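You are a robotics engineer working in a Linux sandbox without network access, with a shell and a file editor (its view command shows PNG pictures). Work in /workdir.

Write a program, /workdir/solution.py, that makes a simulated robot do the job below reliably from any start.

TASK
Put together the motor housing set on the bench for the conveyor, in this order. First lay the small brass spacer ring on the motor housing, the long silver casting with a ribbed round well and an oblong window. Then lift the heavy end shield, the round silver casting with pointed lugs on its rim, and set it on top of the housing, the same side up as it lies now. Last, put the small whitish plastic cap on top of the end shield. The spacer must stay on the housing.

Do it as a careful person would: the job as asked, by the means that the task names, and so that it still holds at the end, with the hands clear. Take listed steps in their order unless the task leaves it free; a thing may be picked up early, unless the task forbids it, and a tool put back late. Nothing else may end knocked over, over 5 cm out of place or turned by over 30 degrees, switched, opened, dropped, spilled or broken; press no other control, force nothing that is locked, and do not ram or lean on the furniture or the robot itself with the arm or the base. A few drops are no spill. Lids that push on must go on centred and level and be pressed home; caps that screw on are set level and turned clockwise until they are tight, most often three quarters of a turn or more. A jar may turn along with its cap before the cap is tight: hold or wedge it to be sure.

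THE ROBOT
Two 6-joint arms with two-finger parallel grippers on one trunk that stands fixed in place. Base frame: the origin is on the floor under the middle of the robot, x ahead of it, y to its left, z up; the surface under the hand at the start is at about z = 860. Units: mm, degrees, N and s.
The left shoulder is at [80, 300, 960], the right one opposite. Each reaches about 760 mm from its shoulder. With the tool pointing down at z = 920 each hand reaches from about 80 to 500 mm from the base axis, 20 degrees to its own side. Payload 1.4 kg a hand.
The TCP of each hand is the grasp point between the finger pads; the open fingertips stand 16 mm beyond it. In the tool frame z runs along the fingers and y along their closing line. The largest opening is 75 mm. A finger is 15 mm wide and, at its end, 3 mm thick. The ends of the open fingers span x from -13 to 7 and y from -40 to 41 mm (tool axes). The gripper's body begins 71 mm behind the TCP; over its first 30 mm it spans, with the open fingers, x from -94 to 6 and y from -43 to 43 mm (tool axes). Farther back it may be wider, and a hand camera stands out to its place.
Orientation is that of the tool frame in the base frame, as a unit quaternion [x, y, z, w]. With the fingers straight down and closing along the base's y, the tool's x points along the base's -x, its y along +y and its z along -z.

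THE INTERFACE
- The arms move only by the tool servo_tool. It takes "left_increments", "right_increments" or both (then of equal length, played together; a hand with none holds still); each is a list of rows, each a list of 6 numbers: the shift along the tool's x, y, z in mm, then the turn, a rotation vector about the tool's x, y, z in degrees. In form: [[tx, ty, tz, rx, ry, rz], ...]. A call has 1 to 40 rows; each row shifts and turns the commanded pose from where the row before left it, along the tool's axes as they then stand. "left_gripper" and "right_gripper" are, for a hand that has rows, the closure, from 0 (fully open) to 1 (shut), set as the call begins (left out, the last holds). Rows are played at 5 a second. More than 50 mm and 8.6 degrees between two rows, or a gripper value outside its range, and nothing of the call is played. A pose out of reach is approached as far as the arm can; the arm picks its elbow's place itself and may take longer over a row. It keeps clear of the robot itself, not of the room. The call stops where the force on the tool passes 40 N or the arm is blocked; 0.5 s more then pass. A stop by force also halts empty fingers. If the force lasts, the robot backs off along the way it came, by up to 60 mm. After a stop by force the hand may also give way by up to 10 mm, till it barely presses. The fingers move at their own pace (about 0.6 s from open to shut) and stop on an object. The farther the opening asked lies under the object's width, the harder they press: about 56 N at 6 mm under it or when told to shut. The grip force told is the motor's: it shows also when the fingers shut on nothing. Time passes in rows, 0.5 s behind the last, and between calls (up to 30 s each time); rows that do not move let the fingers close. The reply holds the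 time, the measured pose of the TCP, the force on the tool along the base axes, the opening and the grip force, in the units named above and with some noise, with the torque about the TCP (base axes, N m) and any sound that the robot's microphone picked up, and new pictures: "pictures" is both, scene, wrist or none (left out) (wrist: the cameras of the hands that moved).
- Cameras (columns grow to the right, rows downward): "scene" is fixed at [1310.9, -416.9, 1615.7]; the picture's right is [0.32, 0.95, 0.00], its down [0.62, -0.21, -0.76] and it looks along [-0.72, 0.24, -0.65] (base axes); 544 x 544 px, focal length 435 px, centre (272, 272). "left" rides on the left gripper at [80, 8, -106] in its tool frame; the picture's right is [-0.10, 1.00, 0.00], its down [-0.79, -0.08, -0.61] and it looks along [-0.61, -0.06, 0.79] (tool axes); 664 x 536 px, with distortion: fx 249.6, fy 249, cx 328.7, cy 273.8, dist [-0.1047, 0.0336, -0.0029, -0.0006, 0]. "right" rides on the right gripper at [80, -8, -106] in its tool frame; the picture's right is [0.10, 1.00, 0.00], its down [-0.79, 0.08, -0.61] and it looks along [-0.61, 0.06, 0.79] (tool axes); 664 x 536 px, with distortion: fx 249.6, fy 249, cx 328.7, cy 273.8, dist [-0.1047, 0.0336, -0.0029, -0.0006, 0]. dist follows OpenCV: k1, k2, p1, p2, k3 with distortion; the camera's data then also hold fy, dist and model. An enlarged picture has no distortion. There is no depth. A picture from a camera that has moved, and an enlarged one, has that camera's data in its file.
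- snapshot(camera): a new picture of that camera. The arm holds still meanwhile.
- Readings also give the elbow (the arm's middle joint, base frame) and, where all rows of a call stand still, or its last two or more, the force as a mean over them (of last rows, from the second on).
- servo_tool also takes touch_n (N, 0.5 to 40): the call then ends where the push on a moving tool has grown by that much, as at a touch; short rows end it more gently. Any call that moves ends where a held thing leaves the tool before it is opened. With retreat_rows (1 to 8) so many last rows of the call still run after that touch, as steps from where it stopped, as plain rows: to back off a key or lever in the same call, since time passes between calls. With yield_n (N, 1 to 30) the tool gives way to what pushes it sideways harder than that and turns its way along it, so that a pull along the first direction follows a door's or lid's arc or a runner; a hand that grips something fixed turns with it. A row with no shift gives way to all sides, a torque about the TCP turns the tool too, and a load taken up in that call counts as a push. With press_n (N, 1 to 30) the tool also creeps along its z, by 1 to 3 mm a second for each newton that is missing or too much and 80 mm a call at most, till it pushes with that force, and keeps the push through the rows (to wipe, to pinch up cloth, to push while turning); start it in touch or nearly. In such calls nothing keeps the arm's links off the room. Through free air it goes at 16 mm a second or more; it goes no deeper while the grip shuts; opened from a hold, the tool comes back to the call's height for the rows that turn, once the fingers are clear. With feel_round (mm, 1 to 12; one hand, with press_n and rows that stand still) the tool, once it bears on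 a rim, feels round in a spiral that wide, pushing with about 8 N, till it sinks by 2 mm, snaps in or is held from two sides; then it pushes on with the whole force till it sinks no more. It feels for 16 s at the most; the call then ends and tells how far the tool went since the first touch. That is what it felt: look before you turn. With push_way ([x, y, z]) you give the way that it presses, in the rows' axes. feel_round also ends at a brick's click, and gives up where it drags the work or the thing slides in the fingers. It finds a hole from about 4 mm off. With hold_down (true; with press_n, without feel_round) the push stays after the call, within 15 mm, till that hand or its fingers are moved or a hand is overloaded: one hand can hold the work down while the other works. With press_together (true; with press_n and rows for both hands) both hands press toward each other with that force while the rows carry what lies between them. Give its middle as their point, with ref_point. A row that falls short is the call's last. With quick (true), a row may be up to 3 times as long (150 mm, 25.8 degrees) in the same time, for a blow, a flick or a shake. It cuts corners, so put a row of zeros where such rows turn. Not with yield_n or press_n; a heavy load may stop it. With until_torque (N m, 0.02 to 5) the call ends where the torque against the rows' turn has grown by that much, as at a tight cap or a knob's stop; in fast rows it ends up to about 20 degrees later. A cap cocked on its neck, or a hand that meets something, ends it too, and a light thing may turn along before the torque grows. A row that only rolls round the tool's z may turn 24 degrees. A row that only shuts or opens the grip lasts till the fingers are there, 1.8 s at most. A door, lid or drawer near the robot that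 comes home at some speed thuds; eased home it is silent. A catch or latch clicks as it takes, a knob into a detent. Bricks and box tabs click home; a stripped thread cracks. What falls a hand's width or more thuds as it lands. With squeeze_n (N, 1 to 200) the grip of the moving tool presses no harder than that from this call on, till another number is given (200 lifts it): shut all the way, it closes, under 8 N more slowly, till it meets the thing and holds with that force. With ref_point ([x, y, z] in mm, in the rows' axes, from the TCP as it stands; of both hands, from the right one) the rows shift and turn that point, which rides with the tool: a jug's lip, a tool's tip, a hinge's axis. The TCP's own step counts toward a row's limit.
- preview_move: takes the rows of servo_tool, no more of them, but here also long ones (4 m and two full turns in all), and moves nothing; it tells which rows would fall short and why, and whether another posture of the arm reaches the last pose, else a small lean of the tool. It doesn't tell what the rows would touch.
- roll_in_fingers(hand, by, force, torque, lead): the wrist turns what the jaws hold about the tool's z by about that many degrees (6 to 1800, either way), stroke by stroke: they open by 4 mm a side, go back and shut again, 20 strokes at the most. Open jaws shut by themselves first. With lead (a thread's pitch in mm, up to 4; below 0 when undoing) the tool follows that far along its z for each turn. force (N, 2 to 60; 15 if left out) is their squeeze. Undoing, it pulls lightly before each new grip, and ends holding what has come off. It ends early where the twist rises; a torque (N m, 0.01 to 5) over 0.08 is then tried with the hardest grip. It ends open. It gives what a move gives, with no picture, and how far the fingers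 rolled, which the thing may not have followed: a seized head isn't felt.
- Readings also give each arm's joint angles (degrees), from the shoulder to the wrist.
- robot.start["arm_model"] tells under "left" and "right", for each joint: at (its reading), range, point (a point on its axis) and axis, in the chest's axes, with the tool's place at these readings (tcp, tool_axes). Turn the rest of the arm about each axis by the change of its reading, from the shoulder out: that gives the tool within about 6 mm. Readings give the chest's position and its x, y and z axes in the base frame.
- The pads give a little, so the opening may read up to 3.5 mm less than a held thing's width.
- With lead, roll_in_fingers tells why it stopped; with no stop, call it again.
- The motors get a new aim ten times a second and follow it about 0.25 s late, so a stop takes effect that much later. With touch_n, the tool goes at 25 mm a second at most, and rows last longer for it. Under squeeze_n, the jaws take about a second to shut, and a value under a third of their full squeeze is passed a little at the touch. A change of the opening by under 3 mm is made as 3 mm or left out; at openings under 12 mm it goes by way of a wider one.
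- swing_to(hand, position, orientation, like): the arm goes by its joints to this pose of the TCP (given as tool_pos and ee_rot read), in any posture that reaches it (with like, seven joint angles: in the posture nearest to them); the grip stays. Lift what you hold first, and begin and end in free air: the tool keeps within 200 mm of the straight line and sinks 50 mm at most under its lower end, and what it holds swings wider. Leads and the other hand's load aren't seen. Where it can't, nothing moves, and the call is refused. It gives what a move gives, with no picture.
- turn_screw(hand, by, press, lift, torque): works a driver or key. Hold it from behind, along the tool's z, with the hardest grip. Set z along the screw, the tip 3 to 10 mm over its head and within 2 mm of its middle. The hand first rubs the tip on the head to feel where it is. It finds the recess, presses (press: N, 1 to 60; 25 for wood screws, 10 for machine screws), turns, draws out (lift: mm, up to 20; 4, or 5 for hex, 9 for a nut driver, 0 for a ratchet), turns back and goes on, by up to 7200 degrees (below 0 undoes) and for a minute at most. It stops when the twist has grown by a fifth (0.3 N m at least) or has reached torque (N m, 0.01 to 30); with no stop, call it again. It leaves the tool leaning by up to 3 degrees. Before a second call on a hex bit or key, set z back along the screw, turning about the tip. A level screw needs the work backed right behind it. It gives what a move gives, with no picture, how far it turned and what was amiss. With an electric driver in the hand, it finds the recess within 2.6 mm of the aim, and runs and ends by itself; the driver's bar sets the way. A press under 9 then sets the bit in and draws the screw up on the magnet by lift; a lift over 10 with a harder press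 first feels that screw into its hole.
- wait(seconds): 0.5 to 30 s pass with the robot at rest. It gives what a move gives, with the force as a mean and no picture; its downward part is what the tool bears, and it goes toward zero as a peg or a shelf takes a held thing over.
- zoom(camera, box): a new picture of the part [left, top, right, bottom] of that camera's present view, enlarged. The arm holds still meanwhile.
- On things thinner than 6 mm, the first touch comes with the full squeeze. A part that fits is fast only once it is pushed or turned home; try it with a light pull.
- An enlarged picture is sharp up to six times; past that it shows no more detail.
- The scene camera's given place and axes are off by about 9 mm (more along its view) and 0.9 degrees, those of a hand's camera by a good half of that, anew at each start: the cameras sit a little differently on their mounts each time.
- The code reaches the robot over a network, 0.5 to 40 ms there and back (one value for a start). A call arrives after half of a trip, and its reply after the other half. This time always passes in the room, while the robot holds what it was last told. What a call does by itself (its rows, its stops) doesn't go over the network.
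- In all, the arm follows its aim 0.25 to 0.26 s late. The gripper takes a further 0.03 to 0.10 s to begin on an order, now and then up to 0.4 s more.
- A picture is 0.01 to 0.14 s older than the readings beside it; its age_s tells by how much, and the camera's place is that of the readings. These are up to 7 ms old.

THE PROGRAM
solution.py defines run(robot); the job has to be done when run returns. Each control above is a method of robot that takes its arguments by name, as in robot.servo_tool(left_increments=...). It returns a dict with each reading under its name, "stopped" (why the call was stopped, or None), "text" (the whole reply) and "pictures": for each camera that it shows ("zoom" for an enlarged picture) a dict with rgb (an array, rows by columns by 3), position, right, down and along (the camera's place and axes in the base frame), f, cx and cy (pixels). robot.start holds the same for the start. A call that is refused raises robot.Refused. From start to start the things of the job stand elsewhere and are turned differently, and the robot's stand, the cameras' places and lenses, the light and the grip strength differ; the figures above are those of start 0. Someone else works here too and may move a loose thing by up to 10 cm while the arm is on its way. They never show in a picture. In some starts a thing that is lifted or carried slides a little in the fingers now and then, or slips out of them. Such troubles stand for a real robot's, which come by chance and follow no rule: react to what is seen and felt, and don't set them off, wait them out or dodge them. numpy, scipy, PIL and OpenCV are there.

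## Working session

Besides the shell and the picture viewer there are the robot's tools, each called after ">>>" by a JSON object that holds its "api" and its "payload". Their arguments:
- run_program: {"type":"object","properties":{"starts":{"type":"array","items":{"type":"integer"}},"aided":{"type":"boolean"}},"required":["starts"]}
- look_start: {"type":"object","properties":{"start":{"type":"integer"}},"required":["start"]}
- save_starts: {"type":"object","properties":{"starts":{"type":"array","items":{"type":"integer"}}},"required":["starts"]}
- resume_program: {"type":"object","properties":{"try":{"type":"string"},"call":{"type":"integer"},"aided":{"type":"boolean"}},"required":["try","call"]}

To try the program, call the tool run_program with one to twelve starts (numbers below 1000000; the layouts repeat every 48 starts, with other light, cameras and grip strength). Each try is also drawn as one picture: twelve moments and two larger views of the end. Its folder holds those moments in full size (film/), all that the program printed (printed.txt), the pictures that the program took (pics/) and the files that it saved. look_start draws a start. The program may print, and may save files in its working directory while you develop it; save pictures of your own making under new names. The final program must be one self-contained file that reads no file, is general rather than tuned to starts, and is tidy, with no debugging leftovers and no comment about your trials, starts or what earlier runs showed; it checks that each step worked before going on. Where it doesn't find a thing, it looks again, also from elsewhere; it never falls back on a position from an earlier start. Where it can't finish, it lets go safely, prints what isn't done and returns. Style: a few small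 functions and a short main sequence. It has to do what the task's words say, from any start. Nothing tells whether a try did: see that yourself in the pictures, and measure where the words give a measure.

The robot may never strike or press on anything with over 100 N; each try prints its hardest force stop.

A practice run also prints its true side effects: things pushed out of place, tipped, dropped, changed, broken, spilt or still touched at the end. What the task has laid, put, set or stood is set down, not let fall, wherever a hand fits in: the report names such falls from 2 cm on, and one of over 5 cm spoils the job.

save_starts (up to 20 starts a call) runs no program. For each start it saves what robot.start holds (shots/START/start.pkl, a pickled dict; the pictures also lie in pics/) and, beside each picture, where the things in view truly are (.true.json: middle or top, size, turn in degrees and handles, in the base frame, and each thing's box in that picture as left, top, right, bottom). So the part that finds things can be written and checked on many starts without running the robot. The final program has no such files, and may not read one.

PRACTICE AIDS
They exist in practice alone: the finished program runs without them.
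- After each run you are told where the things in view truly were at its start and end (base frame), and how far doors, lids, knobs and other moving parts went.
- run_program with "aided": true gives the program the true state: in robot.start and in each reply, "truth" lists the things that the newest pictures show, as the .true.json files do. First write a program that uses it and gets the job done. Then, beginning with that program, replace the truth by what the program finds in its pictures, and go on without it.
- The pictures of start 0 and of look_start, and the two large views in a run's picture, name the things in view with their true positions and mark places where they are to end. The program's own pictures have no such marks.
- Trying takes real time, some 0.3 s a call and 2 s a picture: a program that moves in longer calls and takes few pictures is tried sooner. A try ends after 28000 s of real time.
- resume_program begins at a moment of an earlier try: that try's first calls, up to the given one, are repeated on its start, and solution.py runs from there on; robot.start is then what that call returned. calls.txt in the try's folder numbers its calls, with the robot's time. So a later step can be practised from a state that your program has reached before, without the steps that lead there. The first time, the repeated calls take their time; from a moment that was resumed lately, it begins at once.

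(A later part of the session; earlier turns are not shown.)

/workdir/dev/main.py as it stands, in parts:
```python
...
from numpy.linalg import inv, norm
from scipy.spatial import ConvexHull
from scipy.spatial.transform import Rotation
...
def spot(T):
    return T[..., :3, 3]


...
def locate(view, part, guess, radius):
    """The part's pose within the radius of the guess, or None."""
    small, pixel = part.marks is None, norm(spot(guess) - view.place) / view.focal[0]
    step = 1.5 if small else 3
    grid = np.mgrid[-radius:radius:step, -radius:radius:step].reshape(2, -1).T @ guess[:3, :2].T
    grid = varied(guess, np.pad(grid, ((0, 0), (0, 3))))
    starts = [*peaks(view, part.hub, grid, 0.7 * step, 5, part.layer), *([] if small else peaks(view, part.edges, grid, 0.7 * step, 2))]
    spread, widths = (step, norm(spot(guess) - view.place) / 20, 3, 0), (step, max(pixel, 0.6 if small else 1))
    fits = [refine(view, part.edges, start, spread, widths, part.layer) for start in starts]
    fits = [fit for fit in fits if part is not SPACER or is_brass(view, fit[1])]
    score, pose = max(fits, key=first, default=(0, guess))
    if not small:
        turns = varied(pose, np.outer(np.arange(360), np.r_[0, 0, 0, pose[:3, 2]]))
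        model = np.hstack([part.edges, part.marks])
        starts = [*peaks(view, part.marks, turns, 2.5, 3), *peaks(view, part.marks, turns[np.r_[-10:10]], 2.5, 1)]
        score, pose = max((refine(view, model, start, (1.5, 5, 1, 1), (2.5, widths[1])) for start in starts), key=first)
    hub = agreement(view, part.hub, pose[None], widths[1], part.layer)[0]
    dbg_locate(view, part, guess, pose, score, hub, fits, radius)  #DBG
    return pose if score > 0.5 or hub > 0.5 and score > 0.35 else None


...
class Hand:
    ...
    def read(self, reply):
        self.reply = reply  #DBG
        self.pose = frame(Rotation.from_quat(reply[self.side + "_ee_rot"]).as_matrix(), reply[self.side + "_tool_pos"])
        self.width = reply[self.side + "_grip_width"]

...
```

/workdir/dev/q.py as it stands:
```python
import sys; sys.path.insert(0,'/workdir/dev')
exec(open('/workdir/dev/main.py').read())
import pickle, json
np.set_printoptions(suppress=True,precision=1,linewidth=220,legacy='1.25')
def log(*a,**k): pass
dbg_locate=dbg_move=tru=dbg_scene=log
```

```bash
cd /workdir; sed -n 640,900p dev/main.py; cat dev/dbg.py; cat dev/mk.sh; cat dev/l2.py
```

```text
    try:
        if base is None:
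            goal = holding(part, end + UP * (carried(grasp, TIP)[2] - part.hold - start[2]), azimuth, tilt)
            carry(cell, hand, backed(goal, 30))
        else:
            carry(cell, hand, backed(holding(part, end, azimuth, tilt), 85))
            goal = close_in(hand, base, cell.known[base], lambda pose: holding(part, spot(pose), azimuth, tilt))
    except Trouble:
        if hand.holds():
            carry(cell, hand, backed(grasp, 30))
            set_down(hand, grasp, 3)
        raise
    set_down(hand, goal, 12 if base is None else 5)
    return frame(p=end + UP * part.height)


def put(cell, part, base):
    """Stand the part on the base's hub, and see that it is there."""
    guesses = []
    for _ in range(7):
        hub = spot(cell.find(base, [cell.known[base]]))
        pose = cell.find(part, guesses)
        log('OFF', part.name, spot(pose) - hub)  #DBG
        tru(cell.robot, 'spacer', 'cap', 'shield', 'housing')  #DBG
        if norm(flat(spot(pose) - hub)) < 12:
            return
        if cell.base_under(spot(pose)) is None:
            cell.footing.append(spot(pose))
        try:
            guesses = [bring(cell, part, base), pose]
        except Trouble as trouble:
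            print(f"Trying again: {trouble}.")
            cell.let_go()
            guesses = [pose]
    raise Trouble(f"the {part.name} would not stay on the {base.name}")


# ---------------------------------------------------------------- the shield

def stance_at(gap):
    """A frame on the shield: at the foot of its rim opposite the gap (the heel), with x towards the gap."""
    return frame(rot("z", gap), -HEEL * unit(gap) - SHIELD.height * UP)


def tipped(heel, aim, angle=0):
    return frame(rot("z", aim) @ rot("y", -angle), heel)


def stepped(stance, legs):
    """Short steps along the legs. Both are: a stance, the hand's share of the weight, the drag."""
    starts = [stance] + [leg[0] for leg in legs]
    return [(T, share, drag) for start, (end, share, drag) in zip(starts, legs) for T in between(start, end, 18, 4)]


def front_lifts(stance, gap, housing, distance, rested):
    """Ways to tip the shield up on its heel, draw the heel to a distance from the housing's edge and lower the front again."""
    heel, way = flat(spot(stance)) + UP * BENCH, heading(stance[:3, 0])
    middle, share = carried(stance, [HEEL, 0, 0]), WEIGHT * HEEL / (HEEL + GRIP)
    far_side = unit(heading(spot(housing) - middle) - 90)
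    walls = carried(housing, np.vstack([HOUSING.outline[::3] + UP * z for z in (-40, -10, 19)]))
    for outward, along in LANDINGS:
        landing = housing @ frame(rot("z", outward))
        end, inward = flat(carried(landing, [147 + distance, along, 0])) + UP * BENCH, heading(-landing[:3, 0])
        aim, length = heading(end - heel), norm(end - heel)
        swings = abs(wrap(aim - way)), abs(wrap(inward - aim))
        if max(swings) > 60:
            continue
        left = [length] + [d - distance for d in CLIMB[0][::-1] if 0 < d - distance < length] + [0]
        angles = np.interp(np.add(left, distance), *CLIMB)
        legs = [(tipped(end - unit(aim) * d, aim, angle), share + angle / 24, 2.4) for d, angle in zip(left, angles)]
        steps = stepped(stance, [(tipped(heel, way, angles[0]), share, 0), (legs[0][0], share, 0.4), *legs[1:],
                                 (tipped(end, inward, angles[-1]), share, 0.4)])
        shields = np.array([step[0] for step in steps]) @ inv(stance_at(gap))
        strays = (spot(shields) - middle) @ far_side * np.sign(far_side[0])
        if min(SHIELD.distance(T, walls).min() for T in shields[3:]) > 3:
            steps += stepped(steps[-1][0], [(tipped(end, inward, rested), share * part, 0) for part in (0.8, 0.6, 0.4, 0)])
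            yield steps, len(steps), max(strays.max() / 2, -strays.min() / 6) + sum(swings) / 6 + abs(along) / 10


def slide(stance, housing):
    """Steps that bring the level shield over the well, by moving it lengthwise and swinging it on its heel."""
    way = heading(stance[:3, 0])
    aim = way + np.degrees(np.arcsin(np.clip((spot(housing) - spot(stance)) @ unit(way + 90) / HEEL, -0.5, 0.5)))
    return stepped(stance, [(tipped(flat(spot(housing)) + UP * RIM - HEEL * unit(aim), aim), 0, FRICTION * WEIGHT)])


def back_lift(stance, housing):
    """Raise the leaning shield's back until it is level, and bring it in over the well."""
    way, overlap = heading(stance[:3, 0]), (RIM - stance[2, 3]) / stance[2, 0]
    edge, legs = carried(stance, [overlap, 0, 0]), []
    for overhang in np.linspace(HEEL - overlap, -45, 11):
        share = WEIGHT * max(overhang, 0) / (max(overhang, 0) + GRIP)
        legs.append((tipped(edge - (HEEL - overhang) * unit(way), way), share, FRICTION * (WEIGHT - share)))
    steps = stepped(stance, legs)
    return steps + slide(legs[-1][0], housing), len(steps), 0


def stages(shield, housing, gap, draw_up):
    """What can be done next with the shield pinched at the gap: steps, how many must be reached, and a cost."""
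    stance = shield @ stance_at(gap)
    slope = np.degrees(np.arcsin(stance[2, 0]))
    if lean(shield) > 16.5:
        return [back_lift(stance, housing)] if slope < -0.8 * lean(shield) else []
    if lean(shield) > 9:
        return front_lifts(stance, gap, housing, 220, 19) if slope > 0.8 * lean(shield) else []
    if shield[2, 3] > RIM:
        return [(slide(stance, housing), 1, 0)]
    return front_lifts(stance, gap, housing, *((340, 0) if draw_up else (220, 19)))


def pinches(cell, shield, gap, steps):
    """Cost, hand, pinch (in the stance's frame) and number of steps within reach for each way to pinch the gap."""
    for hand, side, tilt in product(cell.hands, (-90, 90), range(24, 53, 4)):
        pinch = tool_at(np.array([HEEL + GAPS[gap], 0, SHIELD.height - 18]), side, tilt)
        way_in = [backed(shield @ stance_at(gap) @ pinch, height) for height in (0, 45, 90)]
        strains = [strain(hand.side, way_in)]
        while strains[-1] < np.inf and len(strains) <= len(steps):
            strains.append(max(strains[-1], strain(hand.side, [steps[len(strains) - 1][0] @ pinch])))
        count = np.isfinite(strains[1:]).sum()
        if count:
            room = crowding({**cell.known, SHIELD: shield}, way_in, SHIELD)
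            yield strains[count] + tilt / 2 + 8 * (len(steps) - count) + room, hand, pinch, count


def plan_shield(cell, shield, draw_up=False):
    """Cost, hand, gap, pinch and steps of the best next stage; the cost includes the lifts that must follow."""
    plans = [(np.inf,)]
    for gap in GAPS:
        for steps, needed, effort in stages(shield, cell.known[HOUSING], gap, draw_up):
            options = [option for option in pinches(cell, shield, gap, steps) if option[3] >= needed]
            if options:
                cost, hand, pinch, count = min(options, key=first)
                after = steps[count - 1][0] @ inv(stance_at(gap))
                if cost + effort < min(plans, key=first)[0]:
                    rest = plan_shield(cell, after)[0] if draw_up or lean(after) > 9 else 0
                    plans.append((cost + effort + rest, hand, gap, pinch, steps[:count]))
    return min(plans, key=first)


def haul(hand, path, shares, drags):
    """Lead the hand through the poses with the push that each needs.

    An arm that stands still under a heavy share counts as blocked, so the hand pauses only under a light one.
    There it adds whatever push the drag turns out to need."""
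    moves = np.diff(spot(np.array([hand.pose, *path])), axis=0)
    pushes = np.outer(shares, UP) + flat(moves) * (drags / (norm(moves, axis=1) + 0.1))[:, None]
    run, trim = [(hand.pose, push) for push in np.linspace(0, pushes[0], 5)[1:]], np.zeros(3)
    for goal, push, drag in zip(path, pushes, drags):
        run.append((goal, push))
        if push[2] > PAUSE:
            continue
        for _ in range(8):
            poses, forces = zip(*[run[round(i)] for i in np.linspace(0, len(run) - 1, min(len(run), 37))], run[-1], run[-1])
            if not hand.follow(poses, np.add(forces, trim)) or not hand.holds():
                raise Trouble("the end shield did not follow the hand")
            miss, run = flat(spot(goal) - spot(hand.pose)), run[-1:]
            trim = (trim + 0.1 * miss) * 7 / max(7, norm(trim + 0.1 * miss))
            if not drag or norm(miss) < (3 if goal is path[-1] else 15):
                break
        if drag and norm(miss) > 25:
            raise Trouble("the end shield is stuck")


def move_shield(cell):
    """Pinch the shield's rim and bring it one stage further. Gives where it should then be."""
    shield = cell.known[SHIELD]
    plan = plan_shield(cell, shield)
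    if plan[0] > 90 and shield[2, 3] < RIM and lean(shield) < 9:
        plan = min(plan, plan_shield(cell, shield, draw_up=True), key=first)
    if plan[0] == np.inf:
        raise Trouble("the end shield is out of reach")
    _, hand, gap, pinch, steps = plan
    log('PLAN shield', plan[0], hand.side, 'gap', gap, 'tilt', np.degrees(np.arccos(-pinch[2, 2])), 'steps', len(steps), 'end', spot(steps[-1][0] @ inv(stance_at(gap))))  #DBG
    stances, shares, drags = zip(*steps)
    stance = shield @ stance_at(gap)
    hand.fly(backed(stance @ pinch, 150))
    hand.go(moved(close_in(hand, SHIELD, shield, lambda pose: pose @ stance_at(gap) @ pinch), -6 * UP), 6)
    hand.grip(0)
    dbg_scene(cell, spot(hand.pose), 110)  #DBG
    if not hand.holds():
        raise Trouble("the fingers missed the end shield's rim")
    offset = spot(hand.pose) - spot(stance @ pinch)
    grasp = inv(stance) @ moved(hand.pose, -offset)
    haul(hand, [moved(T @ grasp, offset) for T in stances], shares, drags)
    tru(cell.robot, 'spacer', 'shield', 'housing')  #DBG
    hand.relax()
    reached = moved(hand.pose, -offset) @ inv(stance_at(gap) @ grasp)
    cell.let_go()
    return reached


def mount_shield(cell):
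    """Bring the shield onto the housing, and see that it lies level over the well."""
    guesses = [cell.known[SHIELD]]
    for _ in range(12):
        shield = cell.find(SHIELD, guesses)
        if shield[2, 3] < RIM and lean(shield) < 9:
            cell.find(HOUSING, [cell.known[HOUSING]])
        log('OFF shield', spot(shield) - spot(cell.known[HOUSING]), lean(shield))  #DBG
        tru(cell.robot, 'spacer', 'cap', 'shield', 'housing')  #DBG
        if shield[2, 3] > RIM and lean(shield) < 9 and norm(flat(spot(shield) - spot(cell.known[HOUSING]))) < 10:
            return
        try:
            guesses = [move_shield(cell), shield]
        except Trouble as trouble:
            print(f"Trying again: {trouble}.")
            cell.let_go()
            guesses = [shield]
    raise Trouble("the end shield could not be centred on the housing")


def run(robot):
    cell = Cell(robot)
    steps = {"finding the castings": cell.survey,
             "the spacer on the housing": lambda: put(cell, SPACER, HOUSING),
             "the end shield on the housing": lambda: mount_shield(cell),
             "the cap on the end shield": lambda: put(cell, CAP, SHIELD)}
    try:
        for name in list(steps):
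            steps[name]()
            del steps[name]
        print("Done.")
    except (Trouble, robot.Refused) as trouble:
        print(f"Not done: {', '.join(steps)} ({trouble}).")
        cell.let_go()
    cell.park()
import builtins, pickle
LOG=open('log.txt','w')
def log(*a,**k): builtins.print(*[round(float(x),2) if isinstance(x,(float,np.floating)) else x for x in a],file=LOG,flush=True)
def print(*a): builtins.print(*a); log('PRINT',*a)
np.set_printoptions(suppress=True,precision=1,linewidth=220,legacy='1.25')
def dbg_move(s,E,tag=''):
    r=s.reply
    log(f"  t={r['time']} {s.side[0]} {tag} goal {E[:3,3]} err {s.pose[:3,3]-E[:3,3]} rot {Rotation.from_matrix(s.pose[:3,:3]@E[:3,:3].T).as_rotvec(degrees=True)} ff {s.force} lag {norm(s.pose[:3,3]-s.command[:3,3]):.0f} dq {joints(s.side,s.command)-joints(s.side,s.pose)} F {r[s.side+'_contact_force']} w {s.width} g {r[s.side+'_grip_force']}", ('STOP '+r["stopped"]) if r["stopped"] else "", *['ODD '+str(v)[:160] for k,v in r.items() if 'reach' in k or 'sound' in k or 'hear' in k])
NLOC=[0]
def dbg_locate(view,part,guess,pose,score,hub,fits,radius):
    NLOC[0]+=1
    if score<0.55: pickle.dump((view.raw,part.name,guess,radius),open(f'loc{NLOC[0]:03d}.pkl','wb'))
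    log(' LOC',NLOC[0],part.name,'from',view.place.round(),'at',spot(pose),'d',spot(pose)-spot(guess),'lean',lean(pose),'yaw',heading(pose[:3,0]),'score',score,'hub',hub,[round(float(f[0]),2) for f in fits])
def thing(r, name):
    for t in r.get("truth",[]):
        if name in t["name"].split()[-1]: return t
def tru(robot, *names):
    if 'truth' not in robot.start: return
    r = robot.snapshot(camera='scene')
    log('   TRUTH', [(n, t['centre'], t['yaw'], t['tilt']) for n in names for t in [thing(r, n)] if t]); return r
def dbg_scene(cell,P,half):
    if 'truth' in cell.robot.start: cell.robot.zoom(camera='scene',box=cell.scene.box(P-cell.correction,half))
#!/bin/bash
cd /workdir
if [ "$1" = final ]; then grep -v '#DBG' dev/main.py > solution.py; else cat dev/main.py dev/dbg.py $1 > solution.py; fi
python3 -c "import ast;ast.parse(open('solution.py').read())"; wc -l solution.py
exec(open('/workdir/dev/q.py').read())
P={p.name:p for p in (SPACER,CAP,SHIELD,HOUSING)}
last={}
def dbg_locate(view,part,guess,pose,score,hub,fits,radius): last.update(pose=pose,score=score,hub=hub,fits=[round(float(f[0]),2) for f in fits])
def draw(raw,view,part,poses,tag):
    im=raw[0]['rgb'][:,:,::-1].copy()
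    m=part.edges if part.marks is None else np.hstack([part.edges,part.marks])
    for T,c in zip(poses,((255,128,0),(0,0,255))):
        for p in view.project(carried(T,m[0])): cv2.circle(im,(int(round(p[0])),int(round(p[1]))),1,c,-1)
    cv2.putText(im,tag,(4,im.shape[0]-8),0,0.55,(0,255,255),1); return im
if __name__=='__main__':
  ims=[]
  for f in sys.argv[1:]:
    raw,name,guess,radius=pickle.load(open(f,'rb')); v=View(*raw); r=locate(v,P[name],guess,radius)
    tag=f"{f.split('start')[1][:-4]} {last['score']:.2f} {last['hub']:.2f}"; print(tag,name,r is not None,spot(last['pose'])-spot(guess),last['fits'])
    im=draw(raw,v,P[name],[guess,last['pose']],tag); ims.append(cv2.resize(im,(664,536)))
  ims+=[ims[0]*0]*(-len(ims)%2)
  cv2.imwrite('/workdir/dev/v.png',np.vstack([np.hstack(ims[i:i+2]) for i in range(0,len(ims),2)]))
```

```bash
cd /workdir; cat dev/q.py; python3 dev/l2.py runs/035_start1/loc033.pkl runs/035_start8/loc018.pkl runs/035_start10/loc025.pkl runs/035_start11/loc020.pkl
```

```text
import sys; sys.path.insert(0,'/workdir/dev')
exec(open('/workdir/dev/main.py').read())
import pickle, json
np.set_printoptions(suppress=True,precision=1,linewidth=220,legacy='1.25')
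def log(*a,**k): pass
dbg_locate=dbg_move=tru=dbg_scene=log
1/loc033 0.31 0.40 end shield False [-31.4   9.5  -5.7] [0.28, 0.29, 0.21, 0.08, 0.22, 0.29, 0.08]
8/loc018 0.25 0.27 end shield False [-32.8   2.6   0.5] [0.16, 0.24, 0.21, 0.27, 0.19, 0.21, 0.27]
10/loc025 0.29 0.32 end shield False [10.9 -1.3 -4.5] [0.3, 0.15, 0.14, 0.26, 0.17, 0.3, 0.26]
11/loc020 0.27 0.30 end shield False [12.1 -2.2 -6. ] [0.12, 0.27, 0.23, 0.18, 0.23, 0.27, 0.12]
```

View /workdir/dev/v.png

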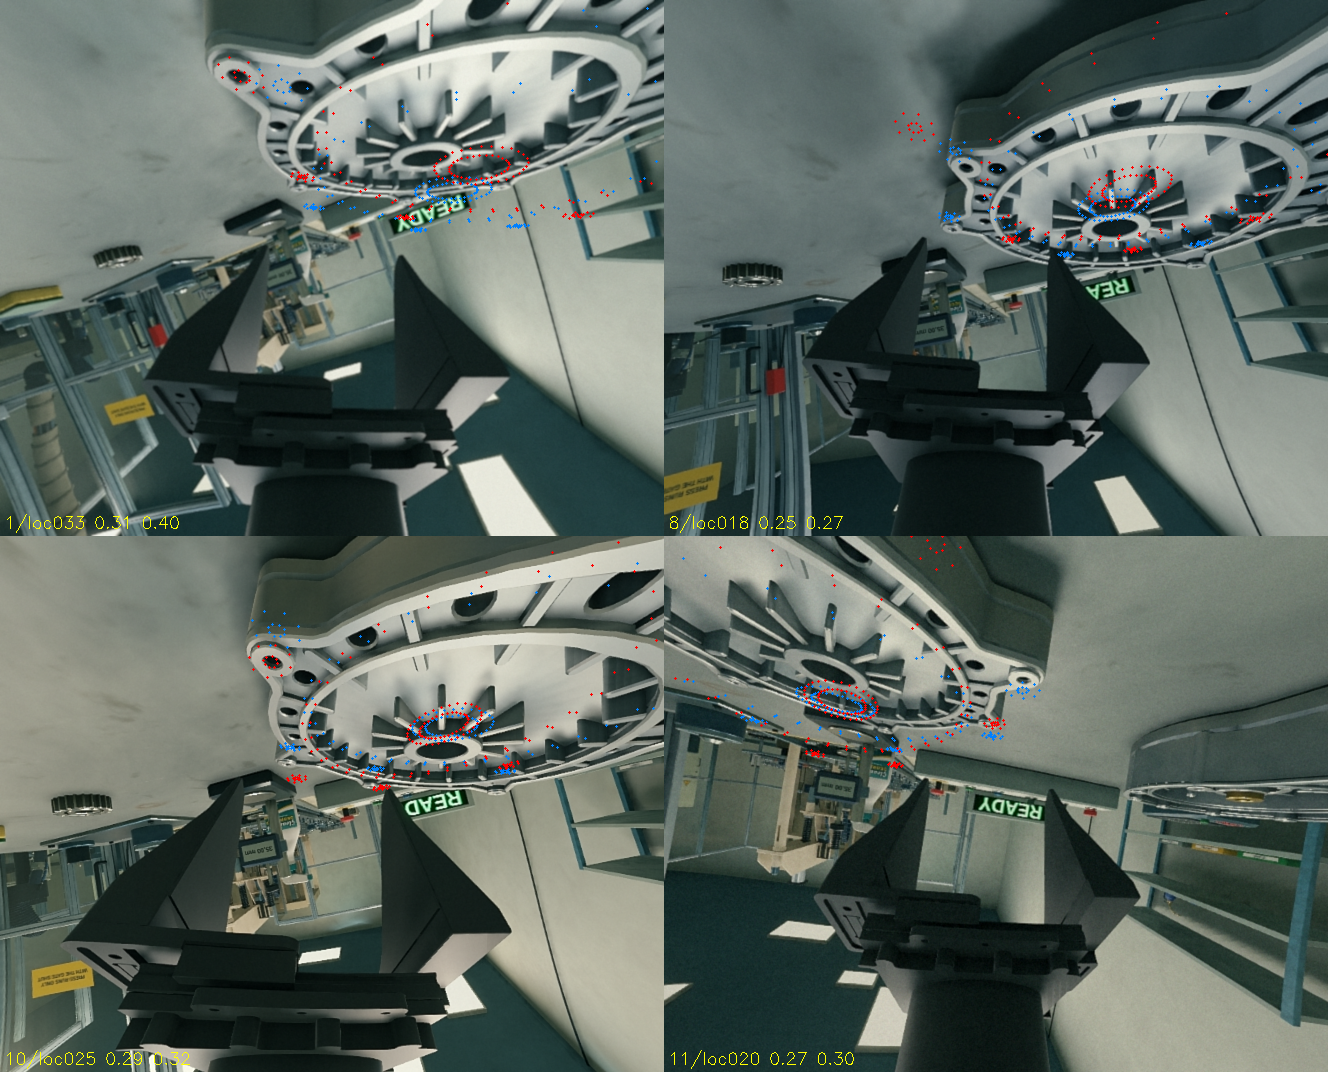

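```bash
cd /workdir; python3 - <<'E'
s=open('dev/main.py').read()
s=s.replace('''    """The part's pose within the radius of the guess, or None."""
    small, pixel = part.marks is None, norm(spot(guess) - view.place) / view.focal[0]
    step = 1.5 if small else 3
    grid = np.mgrid[-radius:radius:step, -radius:radius:step].reshape(2, -1).T @ guess[:3, :2].T
''','''    """The part's pose within the radius of the guess, or None. A close guess is mainly off across the line of sight."""
    small, sight = part.marks is None, spot(guess) - view.place
    step, pixel = 1.5 if small else 3, norm(sight) / view.focal[0]
    plane = null_space([sight]) if radius < 50 else guess[:3, :2]
    grid = np.mgrid[-radius:radius:step, -radius:radius:step].reshape(2, -1).T @ plane.T
''').replace("(step, norm(spot(guess) - view.place) / 20, 3, 0)","(step, norm(sight) / 20, 3, 0)").replace("from scipy.spatial import ConvexHull","from scipy.linalg import null_space\nfrom scipy.spatial import ConvexHull")
open('dev/main.py','w').write(s)
E
python3 dev/l2.py runs/035_start1/loc033.pkl runs/035_start8/loc018.pkl runs/035_start10/loc025.pkl runs/035_start11/loc020.pkl
```

```text
1/loc033 0.56 0.75 end shield True [  4.9 -11.9 -34.7] [0.66, 0.28, 0.31, 0.14, 0.13, 0.66, 0.31]
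8/loc018 0.65 0.83 end shield True [ 9.4 -0.9 18. ] [0.74, 0.25, 0.25, 0.16, 0.27, 0.74, 0.25]
10/loc025 0.63 0.80 end shield True [ 9.3 -9.6 15.7] [0.74, 0.26, 0.23, 0.3, 0.15, 0.74, 0.26]
11/loc020 0.58 0.77 end shield True [-12.4  -3.4 -20.1] [0.69, 0.2, 0.22, 0.1, 0.23, 0.69, 0.2]
```

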